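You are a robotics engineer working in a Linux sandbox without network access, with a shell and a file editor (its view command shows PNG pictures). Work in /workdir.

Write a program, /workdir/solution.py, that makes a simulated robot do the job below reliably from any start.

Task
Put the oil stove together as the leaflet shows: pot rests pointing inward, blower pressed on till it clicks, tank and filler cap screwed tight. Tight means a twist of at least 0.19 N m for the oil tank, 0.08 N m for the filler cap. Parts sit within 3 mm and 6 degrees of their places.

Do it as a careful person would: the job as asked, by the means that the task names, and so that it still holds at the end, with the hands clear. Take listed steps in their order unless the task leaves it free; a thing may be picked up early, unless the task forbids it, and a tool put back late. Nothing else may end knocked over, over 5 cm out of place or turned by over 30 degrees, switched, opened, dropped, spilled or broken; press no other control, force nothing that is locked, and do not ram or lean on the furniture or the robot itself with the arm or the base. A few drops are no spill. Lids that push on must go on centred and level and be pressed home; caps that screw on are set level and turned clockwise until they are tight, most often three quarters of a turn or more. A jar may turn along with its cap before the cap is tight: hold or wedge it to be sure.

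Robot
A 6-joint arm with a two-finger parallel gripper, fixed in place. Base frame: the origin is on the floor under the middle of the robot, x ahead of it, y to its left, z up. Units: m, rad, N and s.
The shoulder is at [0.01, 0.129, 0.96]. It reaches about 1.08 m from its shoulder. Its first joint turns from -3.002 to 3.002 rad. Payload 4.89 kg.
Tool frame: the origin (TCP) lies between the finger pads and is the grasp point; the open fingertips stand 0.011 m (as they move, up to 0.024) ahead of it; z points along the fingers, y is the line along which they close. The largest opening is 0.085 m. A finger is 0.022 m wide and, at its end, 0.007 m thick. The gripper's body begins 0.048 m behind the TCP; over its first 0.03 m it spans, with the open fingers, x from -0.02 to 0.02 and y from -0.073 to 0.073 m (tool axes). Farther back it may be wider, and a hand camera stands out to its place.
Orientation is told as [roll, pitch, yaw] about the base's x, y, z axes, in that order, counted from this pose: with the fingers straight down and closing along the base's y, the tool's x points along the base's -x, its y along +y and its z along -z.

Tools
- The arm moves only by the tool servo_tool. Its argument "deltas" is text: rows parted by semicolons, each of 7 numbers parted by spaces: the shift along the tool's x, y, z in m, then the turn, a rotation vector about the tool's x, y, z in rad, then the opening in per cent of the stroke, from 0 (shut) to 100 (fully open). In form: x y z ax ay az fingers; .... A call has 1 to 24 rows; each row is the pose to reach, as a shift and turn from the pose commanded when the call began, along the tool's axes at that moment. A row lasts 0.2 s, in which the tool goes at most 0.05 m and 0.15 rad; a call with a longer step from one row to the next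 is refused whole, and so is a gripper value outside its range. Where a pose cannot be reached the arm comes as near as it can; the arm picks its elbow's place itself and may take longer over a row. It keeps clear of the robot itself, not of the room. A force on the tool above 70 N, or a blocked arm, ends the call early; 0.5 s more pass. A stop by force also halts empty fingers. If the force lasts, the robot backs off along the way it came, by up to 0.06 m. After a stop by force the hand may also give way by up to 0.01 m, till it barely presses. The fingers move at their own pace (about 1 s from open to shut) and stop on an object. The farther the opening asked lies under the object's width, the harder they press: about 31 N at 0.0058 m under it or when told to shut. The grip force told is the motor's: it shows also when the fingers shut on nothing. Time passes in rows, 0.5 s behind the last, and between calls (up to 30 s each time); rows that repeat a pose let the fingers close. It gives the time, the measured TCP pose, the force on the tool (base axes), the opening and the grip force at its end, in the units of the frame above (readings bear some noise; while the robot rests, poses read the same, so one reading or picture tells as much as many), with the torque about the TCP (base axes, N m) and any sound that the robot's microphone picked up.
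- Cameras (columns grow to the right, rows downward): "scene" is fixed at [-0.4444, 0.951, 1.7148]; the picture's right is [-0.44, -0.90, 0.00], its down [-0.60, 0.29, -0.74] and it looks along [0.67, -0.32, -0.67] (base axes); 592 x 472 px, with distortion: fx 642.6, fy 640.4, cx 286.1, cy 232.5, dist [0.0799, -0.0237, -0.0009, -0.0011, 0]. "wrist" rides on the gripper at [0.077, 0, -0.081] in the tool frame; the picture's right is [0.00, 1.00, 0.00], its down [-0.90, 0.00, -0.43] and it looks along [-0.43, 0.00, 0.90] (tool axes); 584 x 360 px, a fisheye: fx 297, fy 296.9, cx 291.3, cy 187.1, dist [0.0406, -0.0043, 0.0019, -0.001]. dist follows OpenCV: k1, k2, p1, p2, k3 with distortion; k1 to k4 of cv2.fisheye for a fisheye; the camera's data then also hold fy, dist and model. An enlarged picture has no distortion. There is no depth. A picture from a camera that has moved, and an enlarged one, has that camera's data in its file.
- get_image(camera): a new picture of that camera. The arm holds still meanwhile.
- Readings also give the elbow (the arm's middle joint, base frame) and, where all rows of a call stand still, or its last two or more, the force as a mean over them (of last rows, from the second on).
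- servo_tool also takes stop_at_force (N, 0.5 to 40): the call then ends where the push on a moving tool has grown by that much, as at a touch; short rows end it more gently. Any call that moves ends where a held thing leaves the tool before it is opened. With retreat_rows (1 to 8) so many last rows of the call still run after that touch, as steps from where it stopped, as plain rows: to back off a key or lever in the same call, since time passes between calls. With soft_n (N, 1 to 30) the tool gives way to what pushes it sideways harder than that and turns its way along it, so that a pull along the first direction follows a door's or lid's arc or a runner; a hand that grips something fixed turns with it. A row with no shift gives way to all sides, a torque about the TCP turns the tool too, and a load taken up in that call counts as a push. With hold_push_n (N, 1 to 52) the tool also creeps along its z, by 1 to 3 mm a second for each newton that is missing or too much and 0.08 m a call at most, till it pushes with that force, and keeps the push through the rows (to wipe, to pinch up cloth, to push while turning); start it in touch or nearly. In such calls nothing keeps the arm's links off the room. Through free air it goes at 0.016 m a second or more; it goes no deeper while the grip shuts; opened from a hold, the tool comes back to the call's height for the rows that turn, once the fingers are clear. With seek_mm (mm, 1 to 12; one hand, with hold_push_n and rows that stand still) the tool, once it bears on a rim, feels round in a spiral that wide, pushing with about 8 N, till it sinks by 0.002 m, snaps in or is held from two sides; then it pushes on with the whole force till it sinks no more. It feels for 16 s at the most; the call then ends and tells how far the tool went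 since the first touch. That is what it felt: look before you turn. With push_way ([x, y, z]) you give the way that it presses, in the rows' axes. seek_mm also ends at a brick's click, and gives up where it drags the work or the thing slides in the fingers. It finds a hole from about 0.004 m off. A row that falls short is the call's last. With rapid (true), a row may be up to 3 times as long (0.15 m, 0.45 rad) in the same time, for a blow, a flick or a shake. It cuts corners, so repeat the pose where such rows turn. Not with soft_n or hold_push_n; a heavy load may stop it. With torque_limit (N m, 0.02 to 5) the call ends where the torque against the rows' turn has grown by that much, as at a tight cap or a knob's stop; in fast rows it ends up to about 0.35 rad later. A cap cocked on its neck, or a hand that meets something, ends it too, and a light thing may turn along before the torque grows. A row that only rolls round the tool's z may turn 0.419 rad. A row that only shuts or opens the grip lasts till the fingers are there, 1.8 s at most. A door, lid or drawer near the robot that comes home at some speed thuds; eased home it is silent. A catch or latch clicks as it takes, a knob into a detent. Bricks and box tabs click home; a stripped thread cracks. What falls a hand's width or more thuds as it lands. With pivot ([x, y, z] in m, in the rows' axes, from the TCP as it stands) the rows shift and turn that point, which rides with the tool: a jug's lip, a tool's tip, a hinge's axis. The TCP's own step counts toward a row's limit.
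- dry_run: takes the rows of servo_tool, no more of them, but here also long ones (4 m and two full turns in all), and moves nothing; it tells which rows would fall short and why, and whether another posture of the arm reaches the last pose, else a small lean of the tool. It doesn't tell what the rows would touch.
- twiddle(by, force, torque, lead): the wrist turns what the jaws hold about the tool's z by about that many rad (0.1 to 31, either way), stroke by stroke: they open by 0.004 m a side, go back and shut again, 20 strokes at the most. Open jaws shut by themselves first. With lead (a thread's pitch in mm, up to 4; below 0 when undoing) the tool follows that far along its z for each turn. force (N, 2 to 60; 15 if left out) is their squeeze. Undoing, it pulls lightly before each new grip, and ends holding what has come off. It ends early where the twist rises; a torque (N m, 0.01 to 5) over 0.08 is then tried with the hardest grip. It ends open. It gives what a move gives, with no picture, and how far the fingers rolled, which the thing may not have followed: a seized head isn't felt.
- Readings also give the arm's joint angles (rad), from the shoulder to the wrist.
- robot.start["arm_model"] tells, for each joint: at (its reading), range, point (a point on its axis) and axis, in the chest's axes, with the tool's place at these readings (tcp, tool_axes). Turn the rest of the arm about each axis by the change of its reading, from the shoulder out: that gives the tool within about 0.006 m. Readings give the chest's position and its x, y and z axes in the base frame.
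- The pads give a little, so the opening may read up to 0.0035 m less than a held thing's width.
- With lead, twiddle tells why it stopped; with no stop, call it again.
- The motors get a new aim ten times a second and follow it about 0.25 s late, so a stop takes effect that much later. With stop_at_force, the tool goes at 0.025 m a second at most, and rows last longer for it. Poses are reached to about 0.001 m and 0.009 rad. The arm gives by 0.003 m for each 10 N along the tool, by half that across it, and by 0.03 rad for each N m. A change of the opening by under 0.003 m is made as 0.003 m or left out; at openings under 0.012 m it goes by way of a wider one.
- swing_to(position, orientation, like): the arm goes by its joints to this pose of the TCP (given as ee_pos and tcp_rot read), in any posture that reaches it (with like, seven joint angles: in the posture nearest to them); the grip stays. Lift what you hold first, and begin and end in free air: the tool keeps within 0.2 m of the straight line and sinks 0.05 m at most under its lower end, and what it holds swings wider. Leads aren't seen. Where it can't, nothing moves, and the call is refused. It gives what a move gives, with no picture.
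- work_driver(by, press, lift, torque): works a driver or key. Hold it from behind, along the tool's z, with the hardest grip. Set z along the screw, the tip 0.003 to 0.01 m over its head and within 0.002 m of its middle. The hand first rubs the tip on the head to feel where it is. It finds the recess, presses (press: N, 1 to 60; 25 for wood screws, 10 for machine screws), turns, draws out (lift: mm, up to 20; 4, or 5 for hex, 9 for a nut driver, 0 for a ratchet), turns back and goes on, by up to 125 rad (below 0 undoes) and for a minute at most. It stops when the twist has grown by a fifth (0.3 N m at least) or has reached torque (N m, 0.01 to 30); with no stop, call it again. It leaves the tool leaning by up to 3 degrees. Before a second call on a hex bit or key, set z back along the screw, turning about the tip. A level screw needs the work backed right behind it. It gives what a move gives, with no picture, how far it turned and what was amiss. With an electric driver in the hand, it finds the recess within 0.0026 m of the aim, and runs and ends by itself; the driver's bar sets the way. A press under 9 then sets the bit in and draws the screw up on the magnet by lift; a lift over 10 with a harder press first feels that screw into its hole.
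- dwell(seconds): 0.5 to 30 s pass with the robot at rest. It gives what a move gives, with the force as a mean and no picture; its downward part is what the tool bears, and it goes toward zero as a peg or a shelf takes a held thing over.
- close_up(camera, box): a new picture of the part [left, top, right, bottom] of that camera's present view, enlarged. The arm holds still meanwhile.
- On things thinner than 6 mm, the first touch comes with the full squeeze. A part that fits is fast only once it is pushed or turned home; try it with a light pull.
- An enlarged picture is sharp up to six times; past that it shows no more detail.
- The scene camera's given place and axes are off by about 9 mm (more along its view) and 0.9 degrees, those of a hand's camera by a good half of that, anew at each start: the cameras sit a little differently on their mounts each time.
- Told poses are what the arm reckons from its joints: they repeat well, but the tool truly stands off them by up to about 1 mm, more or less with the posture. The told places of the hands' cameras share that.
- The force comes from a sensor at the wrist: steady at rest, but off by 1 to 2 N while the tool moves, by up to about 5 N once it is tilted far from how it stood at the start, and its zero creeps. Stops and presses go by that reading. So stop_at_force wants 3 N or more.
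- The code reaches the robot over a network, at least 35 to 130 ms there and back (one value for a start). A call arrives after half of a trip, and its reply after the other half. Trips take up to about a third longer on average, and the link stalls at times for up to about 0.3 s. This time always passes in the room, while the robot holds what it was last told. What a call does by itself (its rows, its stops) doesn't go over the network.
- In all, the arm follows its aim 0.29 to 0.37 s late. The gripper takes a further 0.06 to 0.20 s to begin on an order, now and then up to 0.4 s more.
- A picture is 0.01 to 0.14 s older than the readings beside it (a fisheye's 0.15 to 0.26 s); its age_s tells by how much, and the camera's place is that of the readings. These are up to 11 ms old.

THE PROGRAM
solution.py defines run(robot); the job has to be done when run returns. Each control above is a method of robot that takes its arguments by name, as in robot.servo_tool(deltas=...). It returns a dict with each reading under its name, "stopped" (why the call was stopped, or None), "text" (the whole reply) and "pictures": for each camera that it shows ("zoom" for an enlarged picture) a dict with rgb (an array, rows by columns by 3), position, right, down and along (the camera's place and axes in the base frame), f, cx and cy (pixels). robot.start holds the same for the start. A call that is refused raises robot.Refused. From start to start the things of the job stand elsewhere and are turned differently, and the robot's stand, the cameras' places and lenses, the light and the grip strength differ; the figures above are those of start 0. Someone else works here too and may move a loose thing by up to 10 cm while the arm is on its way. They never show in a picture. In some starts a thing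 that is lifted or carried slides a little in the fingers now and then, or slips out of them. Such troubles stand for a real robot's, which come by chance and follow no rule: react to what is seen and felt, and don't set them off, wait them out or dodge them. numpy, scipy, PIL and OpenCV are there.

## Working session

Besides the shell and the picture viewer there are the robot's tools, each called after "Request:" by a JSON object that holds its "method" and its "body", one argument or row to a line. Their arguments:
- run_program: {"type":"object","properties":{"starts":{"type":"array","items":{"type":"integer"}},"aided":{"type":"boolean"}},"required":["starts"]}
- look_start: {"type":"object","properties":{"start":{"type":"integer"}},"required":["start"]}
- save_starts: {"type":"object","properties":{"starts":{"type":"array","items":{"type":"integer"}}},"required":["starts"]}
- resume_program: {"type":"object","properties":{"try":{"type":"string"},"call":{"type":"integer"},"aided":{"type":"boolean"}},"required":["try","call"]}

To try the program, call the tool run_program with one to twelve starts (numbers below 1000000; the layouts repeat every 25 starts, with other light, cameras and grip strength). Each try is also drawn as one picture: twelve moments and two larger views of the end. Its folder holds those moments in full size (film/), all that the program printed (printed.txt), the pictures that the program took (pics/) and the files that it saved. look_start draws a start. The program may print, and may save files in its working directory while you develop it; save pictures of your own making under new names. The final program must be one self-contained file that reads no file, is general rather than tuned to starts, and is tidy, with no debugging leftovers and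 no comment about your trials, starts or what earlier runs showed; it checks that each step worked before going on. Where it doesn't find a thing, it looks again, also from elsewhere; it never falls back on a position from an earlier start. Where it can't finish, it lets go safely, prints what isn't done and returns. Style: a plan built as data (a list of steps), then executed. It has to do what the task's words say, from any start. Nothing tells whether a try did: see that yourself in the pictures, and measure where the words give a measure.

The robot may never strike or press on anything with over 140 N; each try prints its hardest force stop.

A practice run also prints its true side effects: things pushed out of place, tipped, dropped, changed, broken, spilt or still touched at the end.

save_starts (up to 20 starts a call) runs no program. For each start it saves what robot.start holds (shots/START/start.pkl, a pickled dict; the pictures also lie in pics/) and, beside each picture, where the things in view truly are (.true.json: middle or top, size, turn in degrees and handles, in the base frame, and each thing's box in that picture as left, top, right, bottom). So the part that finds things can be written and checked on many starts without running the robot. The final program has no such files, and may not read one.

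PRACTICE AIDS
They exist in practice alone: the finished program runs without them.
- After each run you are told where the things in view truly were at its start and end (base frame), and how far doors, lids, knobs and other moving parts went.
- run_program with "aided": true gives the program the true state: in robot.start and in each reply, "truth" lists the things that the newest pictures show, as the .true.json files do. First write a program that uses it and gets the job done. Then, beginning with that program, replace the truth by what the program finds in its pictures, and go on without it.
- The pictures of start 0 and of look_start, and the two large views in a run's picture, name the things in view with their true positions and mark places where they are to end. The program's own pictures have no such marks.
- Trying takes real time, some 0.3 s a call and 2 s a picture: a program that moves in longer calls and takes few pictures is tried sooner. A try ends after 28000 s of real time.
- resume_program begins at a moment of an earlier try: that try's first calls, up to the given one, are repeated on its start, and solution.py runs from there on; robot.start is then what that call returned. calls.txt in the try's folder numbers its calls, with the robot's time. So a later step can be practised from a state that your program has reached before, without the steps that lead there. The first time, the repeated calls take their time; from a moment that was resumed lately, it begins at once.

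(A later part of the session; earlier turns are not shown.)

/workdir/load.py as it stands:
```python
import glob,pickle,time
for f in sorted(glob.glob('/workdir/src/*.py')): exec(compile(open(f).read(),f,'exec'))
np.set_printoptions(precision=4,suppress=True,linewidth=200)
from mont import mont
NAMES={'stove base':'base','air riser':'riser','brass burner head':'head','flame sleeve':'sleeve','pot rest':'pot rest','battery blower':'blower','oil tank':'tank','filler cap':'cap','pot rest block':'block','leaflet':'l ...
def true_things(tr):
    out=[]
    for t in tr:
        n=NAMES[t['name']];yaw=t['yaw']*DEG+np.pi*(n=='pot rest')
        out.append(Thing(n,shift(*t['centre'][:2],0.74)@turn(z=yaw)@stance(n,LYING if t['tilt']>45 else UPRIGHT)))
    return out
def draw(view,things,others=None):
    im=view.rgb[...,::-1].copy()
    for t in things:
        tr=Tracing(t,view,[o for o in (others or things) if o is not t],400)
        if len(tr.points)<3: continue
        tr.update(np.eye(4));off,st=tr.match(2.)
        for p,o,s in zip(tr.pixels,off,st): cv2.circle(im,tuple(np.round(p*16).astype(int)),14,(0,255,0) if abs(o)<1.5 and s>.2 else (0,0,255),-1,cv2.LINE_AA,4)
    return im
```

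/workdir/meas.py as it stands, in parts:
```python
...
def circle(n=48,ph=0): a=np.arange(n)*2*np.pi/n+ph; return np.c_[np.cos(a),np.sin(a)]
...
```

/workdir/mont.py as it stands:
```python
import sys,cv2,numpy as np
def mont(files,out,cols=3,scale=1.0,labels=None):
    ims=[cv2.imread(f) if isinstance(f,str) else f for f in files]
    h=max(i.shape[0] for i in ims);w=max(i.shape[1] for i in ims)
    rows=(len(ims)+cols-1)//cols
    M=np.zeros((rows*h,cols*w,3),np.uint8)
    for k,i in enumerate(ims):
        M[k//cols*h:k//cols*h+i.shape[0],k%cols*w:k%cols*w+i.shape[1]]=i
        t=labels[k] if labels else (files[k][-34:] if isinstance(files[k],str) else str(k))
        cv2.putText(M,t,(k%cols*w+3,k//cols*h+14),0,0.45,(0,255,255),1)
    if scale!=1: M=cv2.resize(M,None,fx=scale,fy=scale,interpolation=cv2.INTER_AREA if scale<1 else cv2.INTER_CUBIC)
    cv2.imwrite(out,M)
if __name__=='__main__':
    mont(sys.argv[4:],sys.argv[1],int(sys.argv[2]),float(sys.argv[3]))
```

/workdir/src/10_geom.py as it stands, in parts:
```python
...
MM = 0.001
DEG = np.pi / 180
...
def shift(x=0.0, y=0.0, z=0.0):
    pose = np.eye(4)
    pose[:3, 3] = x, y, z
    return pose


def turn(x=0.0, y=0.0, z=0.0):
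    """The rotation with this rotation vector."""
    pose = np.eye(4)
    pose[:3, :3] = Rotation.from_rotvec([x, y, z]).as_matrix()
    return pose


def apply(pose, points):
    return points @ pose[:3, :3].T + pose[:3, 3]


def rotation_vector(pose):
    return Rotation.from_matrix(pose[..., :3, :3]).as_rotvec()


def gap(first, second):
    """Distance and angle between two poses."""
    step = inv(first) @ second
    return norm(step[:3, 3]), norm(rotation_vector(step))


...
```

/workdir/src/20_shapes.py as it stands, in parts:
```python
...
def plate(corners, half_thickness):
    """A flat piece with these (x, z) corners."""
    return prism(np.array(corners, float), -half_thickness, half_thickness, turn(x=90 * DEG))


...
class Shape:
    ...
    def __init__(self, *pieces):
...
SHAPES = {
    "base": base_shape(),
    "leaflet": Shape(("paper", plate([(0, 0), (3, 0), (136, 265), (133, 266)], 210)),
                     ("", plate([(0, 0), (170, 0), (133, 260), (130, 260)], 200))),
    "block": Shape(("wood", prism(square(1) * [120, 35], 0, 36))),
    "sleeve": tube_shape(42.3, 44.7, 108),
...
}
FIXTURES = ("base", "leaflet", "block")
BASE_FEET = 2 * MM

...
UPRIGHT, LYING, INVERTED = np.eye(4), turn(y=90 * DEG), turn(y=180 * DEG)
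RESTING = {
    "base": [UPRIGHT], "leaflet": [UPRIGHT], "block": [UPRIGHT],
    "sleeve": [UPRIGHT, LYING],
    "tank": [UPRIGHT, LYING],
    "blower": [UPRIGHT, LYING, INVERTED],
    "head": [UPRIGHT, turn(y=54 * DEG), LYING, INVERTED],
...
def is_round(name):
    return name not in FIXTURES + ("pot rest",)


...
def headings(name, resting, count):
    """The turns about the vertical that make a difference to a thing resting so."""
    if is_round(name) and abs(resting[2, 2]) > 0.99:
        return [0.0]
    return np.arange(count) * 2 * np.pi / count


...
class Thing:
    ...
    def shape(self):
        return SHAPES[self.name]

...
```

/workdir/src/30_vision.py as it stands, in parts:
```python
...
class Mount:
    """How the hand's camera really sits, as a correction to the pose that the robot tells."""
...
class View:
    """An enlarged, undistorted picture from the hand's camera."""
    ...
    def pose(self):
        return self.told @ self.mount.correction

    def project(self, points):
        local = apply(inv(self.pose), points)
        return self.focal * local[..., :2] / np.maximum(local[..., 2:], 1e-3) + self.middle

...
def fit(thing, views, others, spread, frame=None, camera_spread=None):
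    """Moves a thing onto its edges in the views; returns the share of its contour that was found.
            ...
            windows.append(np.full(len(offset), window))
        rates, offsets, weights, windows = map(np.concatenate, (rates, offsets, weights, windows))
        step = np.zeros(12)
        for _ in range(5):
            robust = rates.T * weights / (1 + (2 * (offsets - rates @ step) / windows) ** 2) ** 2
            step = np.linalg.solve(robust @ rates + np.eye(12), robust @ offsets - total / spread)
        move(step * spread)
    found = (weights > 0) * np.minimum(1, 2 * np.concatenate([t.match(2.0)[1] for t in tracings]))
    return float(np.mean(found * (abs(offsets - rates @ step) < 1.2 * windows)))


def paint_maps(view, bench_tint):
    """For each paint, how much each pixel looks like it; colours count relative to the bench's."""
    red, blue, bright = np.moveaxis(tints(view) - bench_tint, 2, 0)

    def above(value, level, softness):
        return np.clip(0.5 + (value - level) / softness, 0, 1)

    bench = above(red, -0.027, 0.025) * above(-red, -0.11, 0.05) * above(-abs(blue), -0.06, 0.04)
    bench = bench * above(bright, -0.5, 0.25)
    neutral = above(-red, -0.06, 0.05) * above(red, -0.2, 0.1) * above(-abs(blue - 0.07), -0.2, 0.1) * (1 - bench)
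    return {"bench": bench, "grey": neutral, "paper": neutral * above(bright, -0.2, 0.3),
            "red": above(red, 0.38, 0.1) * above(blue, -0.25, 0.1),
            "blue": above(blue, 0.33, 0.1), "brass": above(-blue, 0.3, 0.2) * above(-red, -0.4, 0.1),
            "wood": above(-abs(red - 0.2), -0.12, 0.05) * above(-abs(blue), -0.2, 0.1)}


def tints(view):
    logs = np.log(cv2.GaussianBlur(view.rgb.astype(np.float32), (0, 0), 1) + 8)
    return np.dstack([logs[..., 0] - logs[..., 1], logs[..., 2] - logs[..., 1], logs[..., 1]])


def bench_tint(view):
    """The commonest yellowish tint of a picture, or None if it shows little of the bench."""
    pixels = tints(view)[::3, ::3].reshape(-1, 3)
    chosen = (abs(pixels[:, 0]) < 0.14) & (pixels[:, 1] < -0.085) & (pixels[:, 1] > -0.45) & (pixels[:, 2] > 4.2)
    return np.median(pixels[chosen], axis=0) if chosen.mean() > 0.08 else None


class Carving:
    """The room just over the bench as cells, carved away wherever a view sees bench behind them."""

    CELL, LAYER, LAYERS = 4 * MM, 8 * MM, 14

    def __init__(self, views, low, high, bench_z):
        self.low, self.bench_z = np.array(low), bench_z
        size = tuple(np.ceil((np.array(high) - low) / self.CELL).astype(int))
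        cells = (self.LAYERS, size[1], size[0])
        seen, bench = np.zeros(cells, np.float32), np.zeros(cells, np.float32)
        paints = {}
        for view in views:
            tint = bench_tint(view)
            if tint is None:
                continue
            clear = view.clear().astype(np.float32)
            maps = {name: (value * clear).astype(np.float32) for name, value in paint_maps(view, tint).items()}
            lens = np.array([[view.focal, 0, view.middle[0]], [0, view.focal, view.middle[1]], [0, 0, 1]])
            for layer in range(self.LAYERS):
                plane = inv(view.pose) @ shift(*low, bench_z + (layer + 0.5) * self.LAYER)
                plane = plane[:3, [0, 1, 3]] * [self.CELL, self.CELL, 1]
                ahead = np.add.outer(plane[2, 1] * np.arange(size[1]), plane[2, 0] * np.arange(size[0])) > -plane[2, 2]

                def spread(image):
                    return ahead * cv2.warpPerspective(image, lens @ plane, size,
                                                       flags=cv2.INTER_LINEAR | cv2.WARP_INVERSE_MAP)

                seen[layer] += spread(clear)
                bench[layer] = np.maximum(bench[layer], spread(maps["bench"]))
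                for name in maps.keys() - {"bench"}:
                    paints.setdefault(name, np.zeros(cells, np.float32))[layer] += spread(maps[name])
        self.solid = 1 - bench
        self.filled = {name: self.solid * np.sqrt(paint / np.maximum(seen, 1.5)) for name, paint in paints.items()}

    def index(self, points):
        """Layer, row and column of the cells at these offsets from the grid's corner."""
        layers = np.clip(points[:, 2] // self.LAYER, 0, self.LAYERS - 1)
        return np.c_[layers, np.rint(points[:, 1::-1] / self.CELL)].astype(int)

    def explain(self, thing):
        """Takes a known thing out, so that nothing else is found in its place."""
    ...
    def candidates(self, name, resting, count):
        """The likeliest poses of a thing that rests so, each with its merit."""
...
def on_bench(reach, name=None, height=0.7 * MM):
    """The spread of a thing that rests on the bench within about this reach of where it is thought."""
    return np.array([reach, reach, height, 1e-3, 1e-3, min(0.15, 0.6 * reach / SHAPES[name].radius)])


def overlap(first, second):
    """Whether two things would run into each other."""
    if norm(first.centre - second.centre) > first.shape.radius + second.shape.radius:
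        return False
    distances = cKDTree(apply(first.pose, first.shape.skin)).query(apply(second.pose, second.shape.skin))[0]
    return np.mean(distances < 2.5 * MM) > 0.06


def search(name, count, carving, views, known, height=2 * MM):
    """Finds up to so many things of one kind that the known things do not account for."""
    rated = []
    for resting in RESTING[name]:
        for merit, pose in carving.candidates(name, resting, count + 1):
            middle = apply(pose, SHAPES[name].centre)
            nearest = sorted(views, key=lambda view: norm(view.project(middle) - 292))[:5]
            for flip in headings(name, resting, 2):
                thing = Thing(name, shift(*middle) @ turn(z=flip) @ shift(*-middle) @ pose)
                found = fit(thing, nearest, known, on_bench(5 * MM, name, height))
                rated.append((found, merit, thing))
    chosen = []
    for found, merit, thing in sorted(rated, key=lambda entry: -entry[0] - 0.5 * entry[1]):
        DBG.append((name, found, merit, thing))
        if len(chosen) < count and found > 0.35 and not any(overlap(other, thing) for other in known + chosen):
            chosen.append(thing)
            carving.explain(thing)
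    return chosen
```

View /workdir/v/a.png

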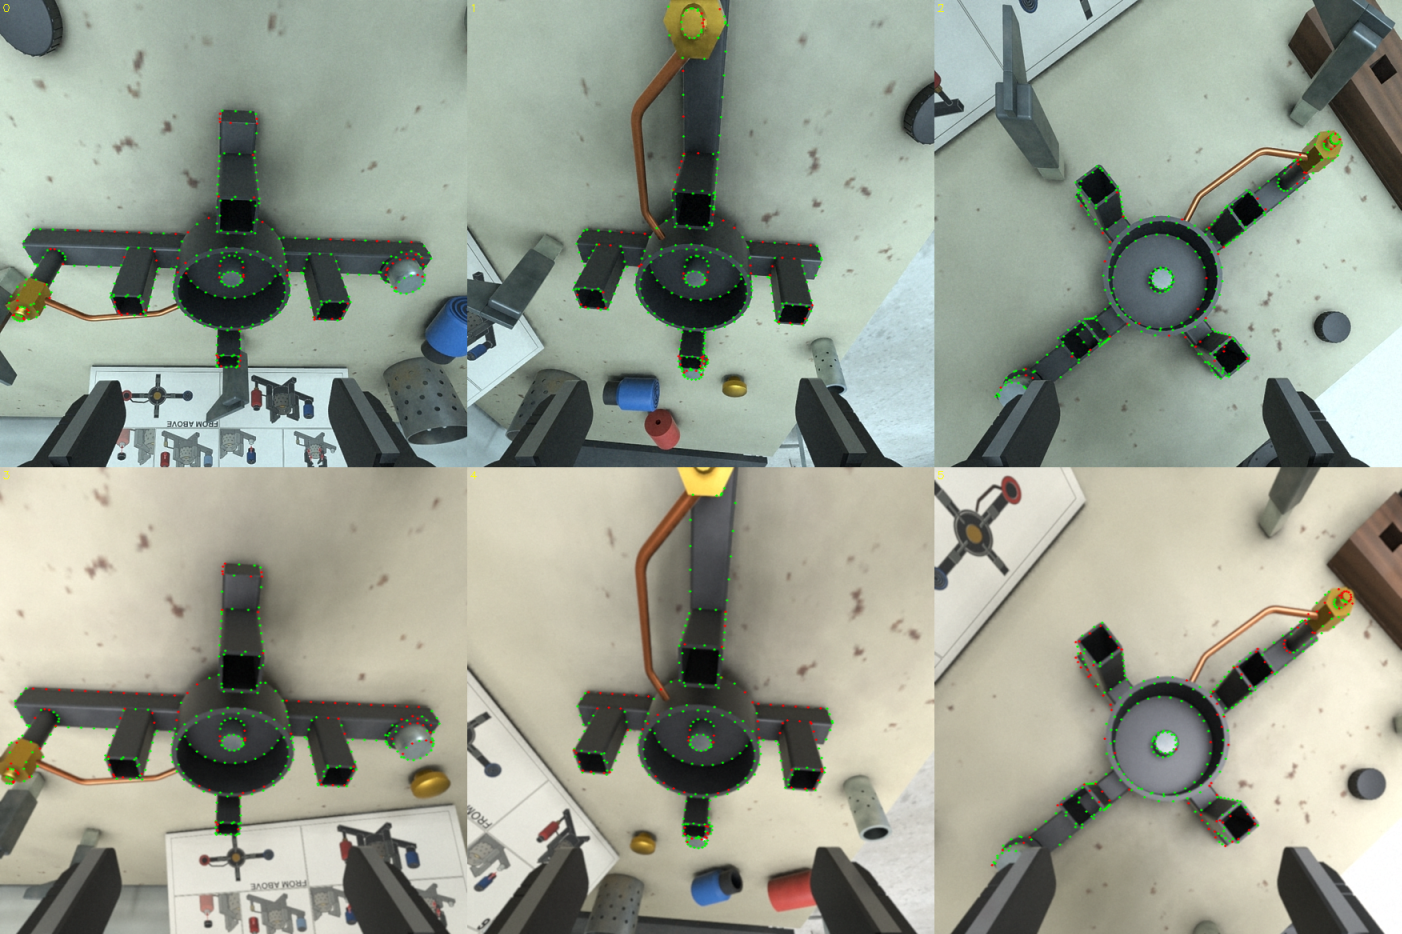

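```bash
cd /workdir; export OMP_NUM_THREADS=1; cat > t2.py <<'E'
from load import *
ims=[]
for f in sorted(glob.glob('runs/*/survey*.pkl')):
    D=pickle.load(open(f,'rb'));m=Mount();V=[View(p,m,p['tool'],0.085) for p in D['pics']]
    print(f[5:17],[None if bench_tint(v) is None else tuple(np.round(bench_tint(v).astype(float),2).tolist()) for v in V[1::2]])
    if 'start25' in f or 'start21' in f or 'start14' in f:
        for v in (V[3],V[6]):
            t=bench_tint(v);M=paint_maps(v,t)
            ims+=[v.rgb[...,::-1],(np.dstack([M['grey'],M['bench'],M['paper']])*255).astype(np.uint8)]
mont(ims,'v/a.png',4,0.6)
E
python t2.py
```

```text
008_start0/s [(0.01, -0.17, 5.03), (0.01, -0.18, 5.02), (0.01, -0.18, 4.99), (0.0, -0.17, 5.13)]
008_start12/ [(0.04, -0.15, 5.14), (0.04, -0.15, 5.22), (0.04, -0.15, 5.24), (0.04, -0.15, 5.16)]
008_start18/ [(0.02, -0.14, 5.12), (0.02, -0.14, 5.19), (0.02, -0.14, 5.07), (0.02, -0.14, 5.11)]
008_start21/ [(0.03, -0.13, 5.47), (0.03, -0.14, 5.35), (0.03, -0.14, 5.22), (0.02, -0.14, 5.29)]
009_start10/ [(0.03, -0.12, 5.18), (0.03, -0.12, 5.12), (0.03, -0.12, 5.16), (0.03, -0.12, 5.23)]
009_start14/ [(0.04, -0.16, 5.38), (0.04, -0.16, 5.41), (0.04, -0.16, 5.38), (0.04, -0.16, 5.35)]
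009_start22/ [(0.01, -0.11, 5.27), (0.01, -0.1, 5.24), (0.01, -0.11, 5.25), (0.01, -0.11, 5.28)]
009_start7/s [(0.03, -0.16, 5.28), (0.03, -0.17, 5.36), (0.03, -0.16, 5.37), (0.03, -0.17, 5.31)]
010_start25/ [(-0.08, -0.09, 5.1), (-0.09, -0.09, 4.94), (-0.09, -0.09, 5.03), (-0.09, -0.09, 5.17)]
010_start26/ [(0.03, -0.11, 5.12), (0.02, -0.11, 5.16), (0.02, -0.11, 5.2), (0.02, -0.12, 5.22)]
```

View /workdir/v/a.png

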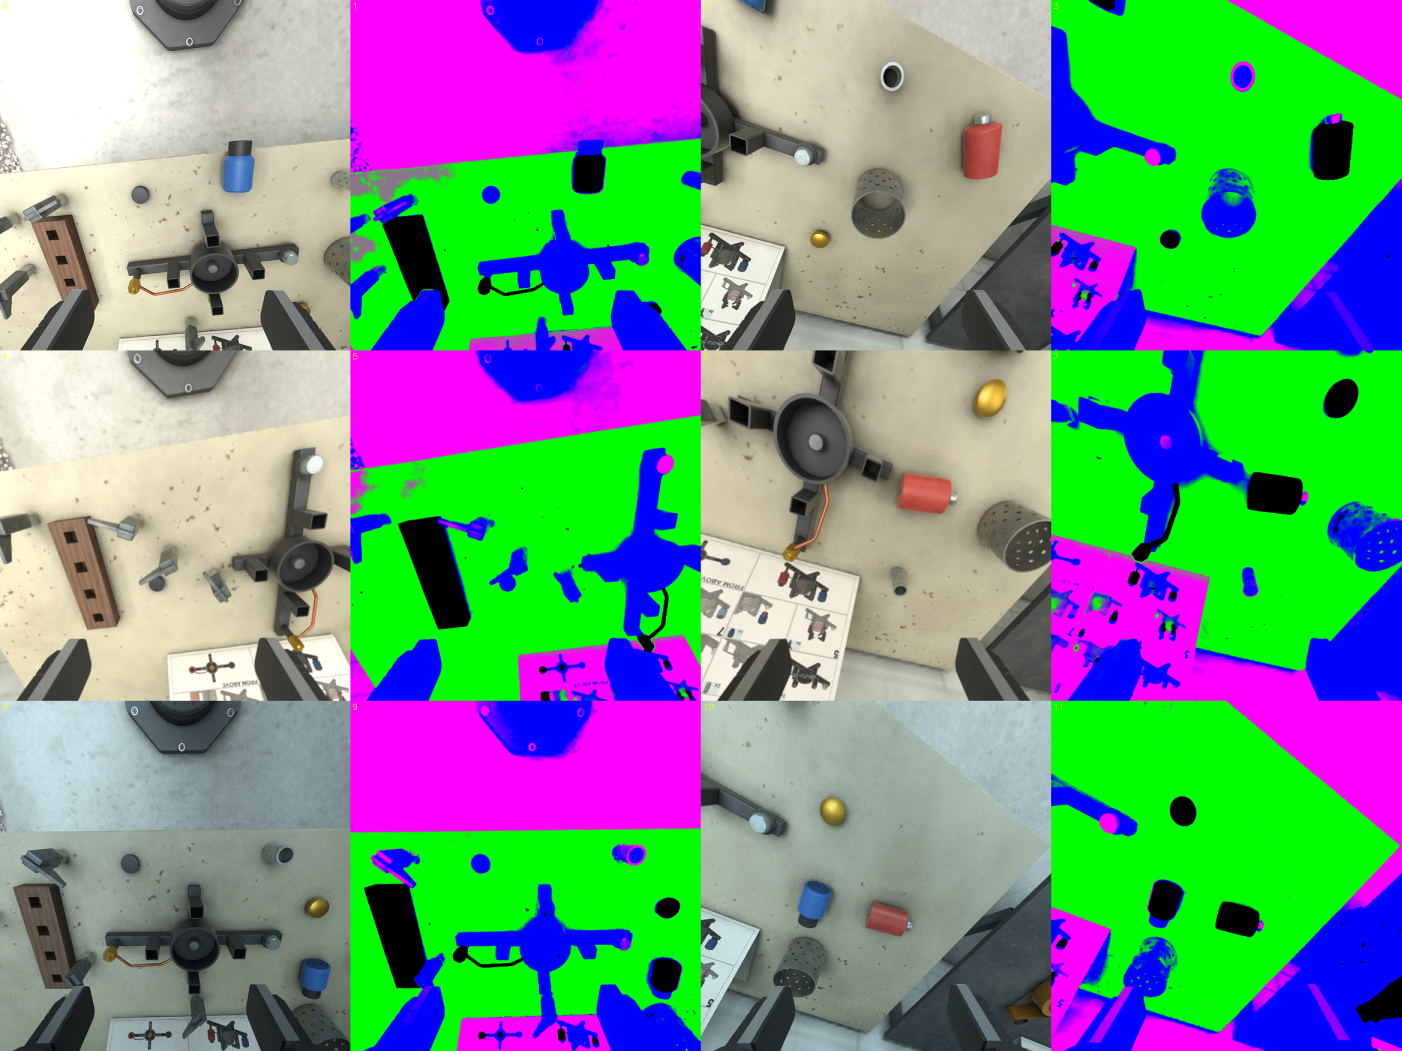

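```bash
cd /workdir; export OMP_NUM_THREADS=1
python - <<'E'
p='src/30_vision.py';s=open(p).read()
a=s.index('def paint_maps');b=s.index('class Carving')
s=s[:a]+'''def tints(view):
    """Redness, blueness and brightness of each pixel, on a log scale."""
    logs = np.log(cv2.GaussianBlur(view.rgb.astype(np.float32), (0, 0), 1) + 8)
    return np.dstack([logs[..., 0] - logs[..., 1], logs[..., 2] - logs[..., 1], logs[..., 1]])


def bench_hue(views):
    """Redness and blueness of the bench top, which is the yellowest large area in the views."""
    pixels = np.vstack([tints(view)[::4, ::4].reshape(-1, 3) for view in views])
    pixels = pixels[pixels[:, 2] > 4.5]
    return np.median(pixels[abs(pixels[:, 1] - np.percentile(pixels[:, 1], 18)) < 0.025, :2], axis=0)


def paint_maps(view, hue):
    """For each paint, how much each pixel looks like it; colours count relative to the bench's."""
    red, blue, bright = np.moveaxis(tints(view) - np.float32([*hue, 0]), 2, 0)
    alike = (abs(red) < 0.03) & (abs(blue) < 0.035) & (bright > 4.3)
    bright = bright - (np.median(bright[alike]) if alike.mean() > 0.03 else 5.2)

    def above(value, level, softness):
        return np.clip(0.5 + (value - level) / softness, 0, 1)

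    bench = above(red, -0.027, 0.025) * above(-red, -0.11, 0.05) * above(-abs(blue), -0.06, 0.04)
    bench = cv2.morphologyEx(bench * above(bright, -0.5, 0.25), cv2.MORPH_OPEN, np.ones((7, 7), np.uint8))
    neutral = above(-red, -0.06, 0.05) * above(red, -0.2, 0.1) * above(-abs(blue - 0.07), -0.2, 0.1) * (1 - bench)
    return {"bench": bench, "grey": neutral, "paper": neutral * above(bright, -0.2, 0.3),
            "red": above(red, 0.38, 0.1) * above(blue, -0.25, 0.1),
            "blue": above(blue, 0.33, 0.1), "brass": above(-blue, 0.3, 0.2) * above(-red, -0.4, 0.1),
            "wood": above(-abs(red - 0.2), -0.12, 0.05) * above(-abs(blue), -0.2, 0.1)}


'''+s[b:]
a=s.index('    def __init__(self, views, low, high, bench_z):');b=s.index('    def index(self')
s=s[:a]+'''    def __init__(self, views, hue, bench_z):
        stations = np.array([view.tool[:2, 3] for view in views])
        self.low, self.bench_z = stations.min(axis=0) - 0.4, bench_z
        size = tuple(np.ceil((np.ptp(stations, axis=0) + 0.8) / self.CELL).astype(int))
        cells = (self.LAYERS, size[1], size[0])
        sums, barest = {}, np.zeros(cells, np.float32)
        for view in views:
            clear = view.clear()
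            maps = {name: np.float32(value * clear) for name, value in {"seen": 1, **paint_maps(view, hue)}.items()}
            lens = np.array([[view.focal, 0, view.middle[0]], [0, view.focal, view.middle[1]], [0, 0, 1]])
            for layer in range(self.LAYERS):
                plane = inv(view.pose) @ shift(*self.low, bench_z + (layer + 0.5) * self.LAYER)
                plane = plane[:3, [0, 1, 3]] * [self.CELL, self.CELL, 1]
                ahead = np.add.outer(plane[2, 1] * np.arange(size[1]), plane[2, 0] * np.arange(size[0])) > -plane[2, 2]
                for name, image in maps.items():
                    spread = ahead * cv2.warpPerspective(image, lens @ plane, size,
                                                         flags=cv2.INTER_LINEAR | cv2.WARP_INVERSE_MAP)
                    if name not in sums:
                        sums[name] = np.zeros(cells, np.float32)
                    sums[name][layer] += spread
                    if name == "bench":
                        barest[layer] = np.maximum(barest[layer], spread)
        seen = np.maximum(sums.pop("seen"), 1.5)
        self.bare = barest[0] > 0.5
        self.solid = 1 - 0.6 * barest - 0.4 * np.minimum(2 * sums.pop("bench") / seen, barest)
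        self.filled = {name: self.solid * np.sqrt(total / seen) for name, total in sums.items()}

'''+s[b:]
open(p,'w').write(s)
p='src/20_shapes.py';s=open(p).read()
s=s.replace("(0, 0), (170, 0), (133, 260), (130, 260)","(0, 0), (193, 0), (136, 260), (130, 260)")
open(p,'w').write(s)
E
cat > t2.py <<'E'
from load import *
import sys
ims=[]
for f in sorted(glob.glob('runs/*/survey2.pkl')):
    D=pickle.load(open(f,'rb'));m=Mount();V=[View(p,m,p['tool'],0.085) for p in D['pics']];W=[View(p,m,p['tool'],0.085) for p in D['cal']]
    TT=true_things([t for t in D['truth'] if t['name']!='leaflet'])
    b=Thing('base',TT[0].pose.copy())
    for i in range(2): fit(b,W+V,[],[.004,.004,.004,1e-4,1e-4,.01],camera_spread=[.004]*3+[.008]*3)
    t=[t for t in D['truth'] if t['name']=='leaflet'][0]
    L=Thing('leaflet',shift(*t['centre'][:2],0.74)@turn(z=(t['yaw']+90)*DEG)@shift(-.0965))
    P=L.pose.copy()
    s=fit(L,V+W,[b],[.004,.004,.001,1e-3,.03,.02]);d=inv(P)@L.pose;print(s,d[:3,3],rotation_vector(d))
    ims+=[draw(w,[L]) for w in (V[3],V[4],V[6],W[0])]
mont(ims,'v/a.png',4,0.6)
E
python t2.py
```

```text
0.8693824410438538 [0.0031 0.0016 0.0028] [-0.0061 -0.0038 -0.0063]
0.8330208659172058 [0.0017 0.     0.0031] [0.0004 0.0014 0.0047]
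```

View /workdir/v/a.png

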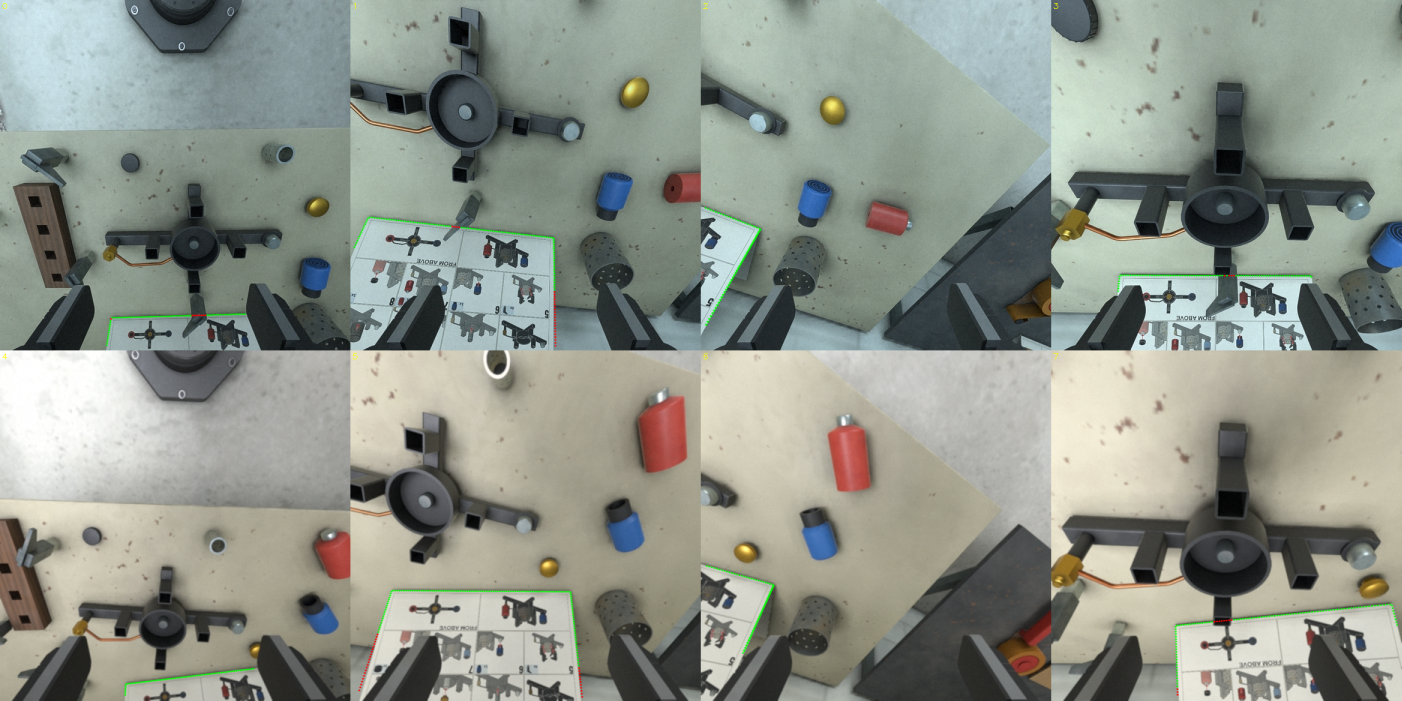

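```bash
cd /workdir; export OMP_NUM_THREADS=1
python - <<'E'
p='src/20_shapes.py';s=open(p).read()
s=s.replace("plate([(0, 0), (3, 0), (136, 265), (133, 266)], 210)","plate([(0, 2), (3, 0), (137, 265), (134, 267)], 210)")
s=s.replace('''FIXTURES = ("base", "leaflet", "block")''','''FIXTURES = ("base", "leaflet", "block")
COUNTS = {name: 4 if name == "pot rest" else 1 for name in SHAPES}''')
open(p,'w').write(s)
p='src/30_vision.py';s=open(p).read()
s=s.replace('''        self.bare = barest[0] > 0.5
''','''        _, patches, sizes, _ = cv2.connectedComponentsWithStats(np.uint8(barest[0] > 0.5))
        self.bare = patches == np.argmax(np.r_[0, sizes[1:, cv2.CC_STAT_AREA]])
        top = cv2.fillConvexPoly(np.zeros_like(barest[0]), cv2.convexHull(cv2.findNonZero(np.uint8(self.bare))), 1)
''')
s=s.replace("self.filled = {name: self.solid * np.sqrt","self.filled = {name: top * self.solid * np.sqrt")
a=s.index('def search(')
s=s[:a]+'''def best_views(thing, views, count=6):
    """The views that show a thing largest and nearest to their middle."""
    def rank(view):
        depth = apply(inv(view.pose), thing.centre)[2]
        return abs(depth) * (1 + (norm(view.project(thing.centre) - np.array(view.rgb.shape[:2]) / 2) / 260) ** 4)

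    return sorted(views, key=rank)[:count]


def search(name, count, carving, views, known, height=1 * MM):
    """Finds up to so many things of one kind that the known things do not account for."""
    def rate(thing, merit):
        support = fit(thing, best_views(thing, views), known, on_bench(5 * MM, name, height))
        rated.append((support + 0.5 * merit, support, thing))

    rated = []
    for resting in RESTING[name]:
        for merit, pose in carving.candidates(name, resting, count + 2):
            pivot = shift(*pose[:3, 3] if name == "pot rest" else apply(pose, SHAPES[name].centre))
            for yaw in headings(name, resting, 4 if name == "pot rest" and resting is UPRIGHT else 2):
                rate(Thing(name, pivot @ turn(z=yaw) @ inv(pivot) @ pose), merit)
    chosen = []
    for rating, support, thing in sorted(rated, key=lambda entry: -entry[0]):
        DBG.append((name, support, rating, thing))
        if len(chosen) < count and support > 0.45 and not any(overlap(other, thing) for other in known + chosen):
            chosen.append(thing)
            carving.explain(thing)
    return chosen
'''
open(p,'w').write(s)
E
cat > t.py <<'E'
from load import *
import sys
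import load
DBG=[];load.DBG=DBG
ims=[]
for f in sorted(glob.glob('runs/*/survey*.pkl'))[int(sys.argv[1])::2]:
    D=pickle.load(open(f,'rb'));m=Mount();V=[View(p,m,p['tool'],0.085) for p in D['pics']];TT=true_things([t for t in D.get('truth',D['start']['truth']) if t['name']!='leaflet'])
    W=[View(p,m,p['tool'],0.085) for p in D.get('cal',[])]
    hue=bench_hue(V)
    t0=time.time();C=Carving(V,hue,0.74)
    b=search('base',1,C,V,[],4*MM)[0]
    for i in range(2): fit(b,V+W,[],[.006,.006,.004 if W else .0005,1e-4,1e-4,.04],camera_spread=[.004]*3+[.008]*3);b.pose[2,3]=b.pose[2,3] if W else 0.742
    V=V+W
    C=Carving(V,hue,b.pose[2,3]-2*MM);C.explain(b);K=[b]
    print(f[5:17],hue.round(2),'base',np.array(gap(b.pose,TT[0].pose)))
    for n in list(SHAPES)[1:]:
        DBG.clear();cnt=4 if n=='pot rest' else 1
        r=search(n,cnt,C,V,K);K+=r
        def err(t):
            c=[x for x in TT if x.name==n]
            if not c: return '?'
            x=min(c,key=lambda x:norm(x.centre-t.centre));a=np.arccos(np.clip(x.pose[:3,2]@t.pose[:3,2],-1,1)) if is_round(n) else gap(x.pose,t.pose)[1]
            return '%.0f/%.0f'%(norm((x.centre-t.centre)[:2])*1000,a/DEG)
        rest=[d for d in DBG if d[3] not in r and not any(norm(d[3].centre-x.centre)<.004 and d[3].pose[:3,2]@x.pose[:3,2]>.9 for x in r)][:1]
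        print('  ',n,' '.join('[%.2f %.2f %s]'%(d[1],d[2],err(d[3])) for d in DBG if d[3] in r),'|',' '.join('%.2f %.2f %s'%(d[1],d[2],err(d[3])) for d in rest),end=';')
    print('\n   %.0f s'%(time.time()-t0))
E
python t.py 0 > o1.txt & python t.py 1 > o2.txt; wait; cat o1.txt o2.txt
```

```text
008_start0/s [ 0.01 -0.18] base [0.0005 0.0059]
   leaflet [0.94 1.29 ?] | 0.50 0.77 ?;   block [0.81 1.23 ?] | 0.33 0.47 ?;   sleeve [0.79 1.08 1/0] | 0.35 0.67 10/90;   tank [0.88 1.25 1/0] | 0.36 0.73 5/180;   blower [0.83 1.15 1/0] | 0.43 0.74 3/171;   head [0.78 1.18 0/0] | 0.54 1.01 4/54;   pot rest [0.80 1.12 1/1] [0.79 1.10 1/0] [0.75 1.05 0/0] [0.71 1.01 1/0] | 0.61 0.93 44/178;   riser [0.81 1.16 0/0] | 0.34 0.63 513/90;   cap [0.94 1.36 1/0] | 0.58 1.00 1/180;
   31 s
008_start18/ [ 0.02 -0.14] base [0.0011 0.0011]
   leaflet [0.82 1.13 ?] | 0.77 1.08 ?;   block [0.84 1.23 ?] | 0.53 0.82 ?;   sleeve [0.72 0.95 2/0] | 0.32 0.58 12/90;   tank [0.78 1.16 1/0] | 0.67 1.05 19/180;   blower [0.82 1.19 2/0] | 0.39 0.76 3/178;   head [0.72 1.13 1/0] | 0.52 0.98 5/54;   pot rest [0.77 1.10 1/1] [0.72 1.07 2/1] [0.72 1.04 2/1] [0.69 1.00 1/0] | 0.53 0.87 43/179;   riser [0.73 1.09 2/0] | 0.50 0.74 394/90;   cap [0.86 1.29 1/0] | 0.54 1.00 1/180;
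   31 s
009_start10/ [ 0.03 -0.12] base [0.0007 0.0012]
   leaflet [0.77 1.16 ?] | 0.61 0.87 ?;   block [0.93 1.36 1/0] | 0.09 0.24 106/86;   sleeve [0.78 0.98 0/0] | 0.54 0.68 438/0;   tank [0.80 1.16 1/0] | 0.66 1.03 18/180;   blower [0.85 1.19 0/0] | 0.38 0.73 2/178;   head [0.76 1.18 0/0] | 0.37 0.77 9/180;   pot rest [0.82 1.11 1/0] [0.80 1.09 1/0] [0.68 1.04 1/0] [0.50 0.75 598/152] | 0.60 0.90 44/179;   riser [0.68 0.95 1/0] | 0.51 0.73 501/90;   cap [0.89 1.35 1/0] | 0.55 0.99 1/180;
   29 s
009_start22/ [ 0.01 -0.1 ] base [0.0013 0.0023]
   leaflet [0.87 1.21 ?] | 0.31 0.57 ?;   block [0.95 1.38 ?] | 0.10 0.24 ?;   sleeve [0.86 1.09 3/0] | 0.43 0.76 11/90;   tank [0.79 1.19 2/0] | 0.36 0.76 3/180;   blower [0.84 1.19 1/0] | 0.46 0.81 2/177;   head [0.80 1.20 1/0] | 0.48 0.94 5/54;   pot rest [0.83 1.19 1/0] [0.81 1.12 1/0] [0.71 1.02 2/0] | 0.85 1.06 272/123;   riser [0.75 1.05 1/0] | 1.00 1.23 207/90;   cap [0.95 1.41 1/0] | 0.61 1.06 1/180;
   26 s
008_start12/ [ 0.04 -0.15] base [0.0014 0.0034]
   leaflet [0.96 1.32 ?] | 0.36 0.72 ?;   block [0.96 1.40 1/0] | 0.63 0.92 57/0;   sleeve [0.79 1.02 2/0] | 0.26 0.52 11/90;   tank [0.87 1.17 2/1] | 0.74 1.04 17/179;   blower [0.85 1.23 1/0] | 0.36 0.73 3/177;   head [0.87 1.28 1/0] | 0.54 1.01 4/54;   pot rest [0.82 1.18 1/0] [0.80 1.10 2/0] [0.75 1.05 2/0] | 0.63 0.99 43/179;   riser [0.71 0.99 1/0] | 1.00 1.20 449/90;   cap [0.97 1.41 0/0] | 0.58 1.01 0/180;
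   29 s
008_start21/ [ 0.03 -0.14] base [0.0006 0.0037]
   leaflet [0.59 0.87 ?] | 0.19 0.47 ?;   block [0.96 1.39 ?] | 0.24 0.38 ?;   sleeve [0.85 1.09 1/0] | 0.33 0.58 9/90;   tank [0.80 1.20 0/0] | 0.74 1.15 18/180;   blower [0.85 1.12 1/0] | 0.38 0.66 6/177;   head [0.88 1.28 1/0] | 0.58 1.00 2/54;   pot rest [0.81 1.14 1/0] [0.80 1.12 1/0] [0.79 1.11 2/0] | 0.60 0.93 44/179;   riser [0.85 1.13 1/0] | 0.42 0.67 472/0;   cap [0.94 1.38 1/0] | 0.60 1.01 1/180;
   29 s
009_start14/ [ 0.04 -0.16] base [0.004  0.0099]
   leaflet [0.91 1.27 ?] | 0.37 0.66 ?;   block [0.91 1.36 4/0] | 0.15 0.30 111/90;   sleeve [0.79 1.00 3/0] | 0.25 0.53 9/90;   tank [0.81 1.21 4/0] | 0.38 0.78 13/180;   blower [0.85 1.09 2/1] | 0.39 0.63 5/169;   head [0.84 1.24 4/0] | 0.56 1.03 4/54;   pot rest [0.75 1.11 3/1] [0.83 1.08 435/162] [0.76 1.06 4/0] [0.70 0.98 3/0] | 1.00 1.22 411/162;   riser [0.67 0.95 5/0] | 0.32 0.65 254/90;   cap [0.82 1.25 4/0] | 0.50 0.94 4/180;
   28 s
009_start7/s [ 0.03 -0.17] base [0.0011 0.0108]
   leaflet [0.86 1.22 ?] | 0.37 0.72 ?;   block [0.95 1.38 1/0] | 0.27 0.41 121/91;   sleeve [0.82 1.06 1/0] | 0.31 0.61 10/90;   tank [0.86 1.24 2/0] | 0.38 0.76 2/179;   blower [0.80 1.22 2/0] | 0.42 0.84 3/180;   head [0.81 1.21 1/0] | 0.56 1.00 7/54;   pot rest [0.82 1.15 1/0] [0.68 0.99 1/0] [0.65 0.98 6/11] | 0.63 0.96 29/86;   riser [0.84 1.13 1/0] | 0.44 0.64 793/0;   cap [0.94 1.37 1/0] | 1.00 1.27 590/180;
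   24 s
010_start26/ [ 0.02 -0.11] base [0.0013 0.0068]
   leaflet [0.77 0.95 ?] | 0.41 0.58 ?;   block [0.88 1.30 1/180] | 0.34 0.49 120/90;   sleeve [0.77 1.02 0/0] | 0.36 0.66 9/90;   tank [0.71 1.09 1/0] | 0.63 1.01 18/179;   blower [0.72 1.06 1/0] | 0.30 0.63 4/180;   head [0.74 1.13 1/0] | 0.43 0.85 1/54;   pot rest [0.75 1.06 1/0] [0.74 1.04 1/0] [0.69 1.00 1/1] [0.45 0.67 717/127] | 0.53 0.83 43/180;   riser [0.77 0.96 1/0] | 0.52 0.76 541/0;   cap [0.79 1.20 0/0] | 0.50 0.90 0/180;
   27 sTraceback (most recent call last):
  File "/workdir/t.py", line 11, in <module>
    b=search('base',1,C,V,[],4*MM)[0]
      ~~~~~~~~~~~~~~~~~~~~~~~~~~~~^^^
IndexError: list index out of range
```

```bash
cd /workdir; export OMP_NUM_THREADS=1
python - <<'E'
p='src/30_vision.py';s=open(p).read()
s=s.replace("return float(np.mean(found * (abs(offsets - rates @ step) < 1.2 * windows)))","return float(np.sum(found * (abs(offsets - rates @ step) < 1.2 * windows)) / max(len(found), 120))")
open(p,'w').write(s)
E
cat > t2.py <<'E'
from load import *
ims=[]
for f in ['runs/010_start25/survey2.pkl','runs/010_start26/survey2.pkl','runs/009_start10/survey.pkl','runs/009_start22/survey.pkl','runs/008_start12/survey.pkl','runs/008_start21/survey.pkl']:
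    D=pickle.load(open(f,'rb'));m=Mount();V=[View(p,m,p['tool'],0.085) for p in D['pics']];TT=true_things([t for t in D.get('truth',D['start']['truth']) if t['name']!='leaflet'])
    hue=bench_hue(V);print(hue)
    b=Thing('base',TT[0].pose.copy())
    for i in range(2): fit(b,V,[],[.006,.006,.0005,1e-4,1e-4,.04],camera_spread=[.004]*3+[.008]*3);b.pose[2,3]=0.742
    C=Carving(V,hue,0.74)
    im=(np.dstack([C.filled['grey'][2],C.filled['grey'][11],C.bare*.3])*255).astype(np.uint8).copy()
    for t in TT:
        if t.name=='pot rest':
            cv2.circle(im,tuple(((t.pose[:2,3]-C.low)/C.CELL).astype(int)),12,(0,255,255),1)
            c=Thing(t.name,t.pose.copy());print('%.2f'%fit(c,best_views(c,V),[],on_bench(.003,t.name)),end=' ')
    ys,xs=np.nonzero(C.bare);ims.append(im[ys.min():ys.max(),xs.min():xs.max()])
mont(ims,'v/a.png',3,1.3)
E
python t2.py
```

```text
[-0.0882 -0.0762]
0.79 0.72 0.79 0.78 [ 0.0239 -0.11  ]
0.66 0.76 0.70 0.76 [ 0.0285 -0.1212]
0.81 0.82 0.68 0.77 [ 0.011  -0.1041]
0.70 0.83 0.82 0.71 [ 0.0438 -0.1491]
0.75 0.80 0.82 0.77 [ 0.0269 -0.1388]
0.81 0.81 0.79 0.78 
```

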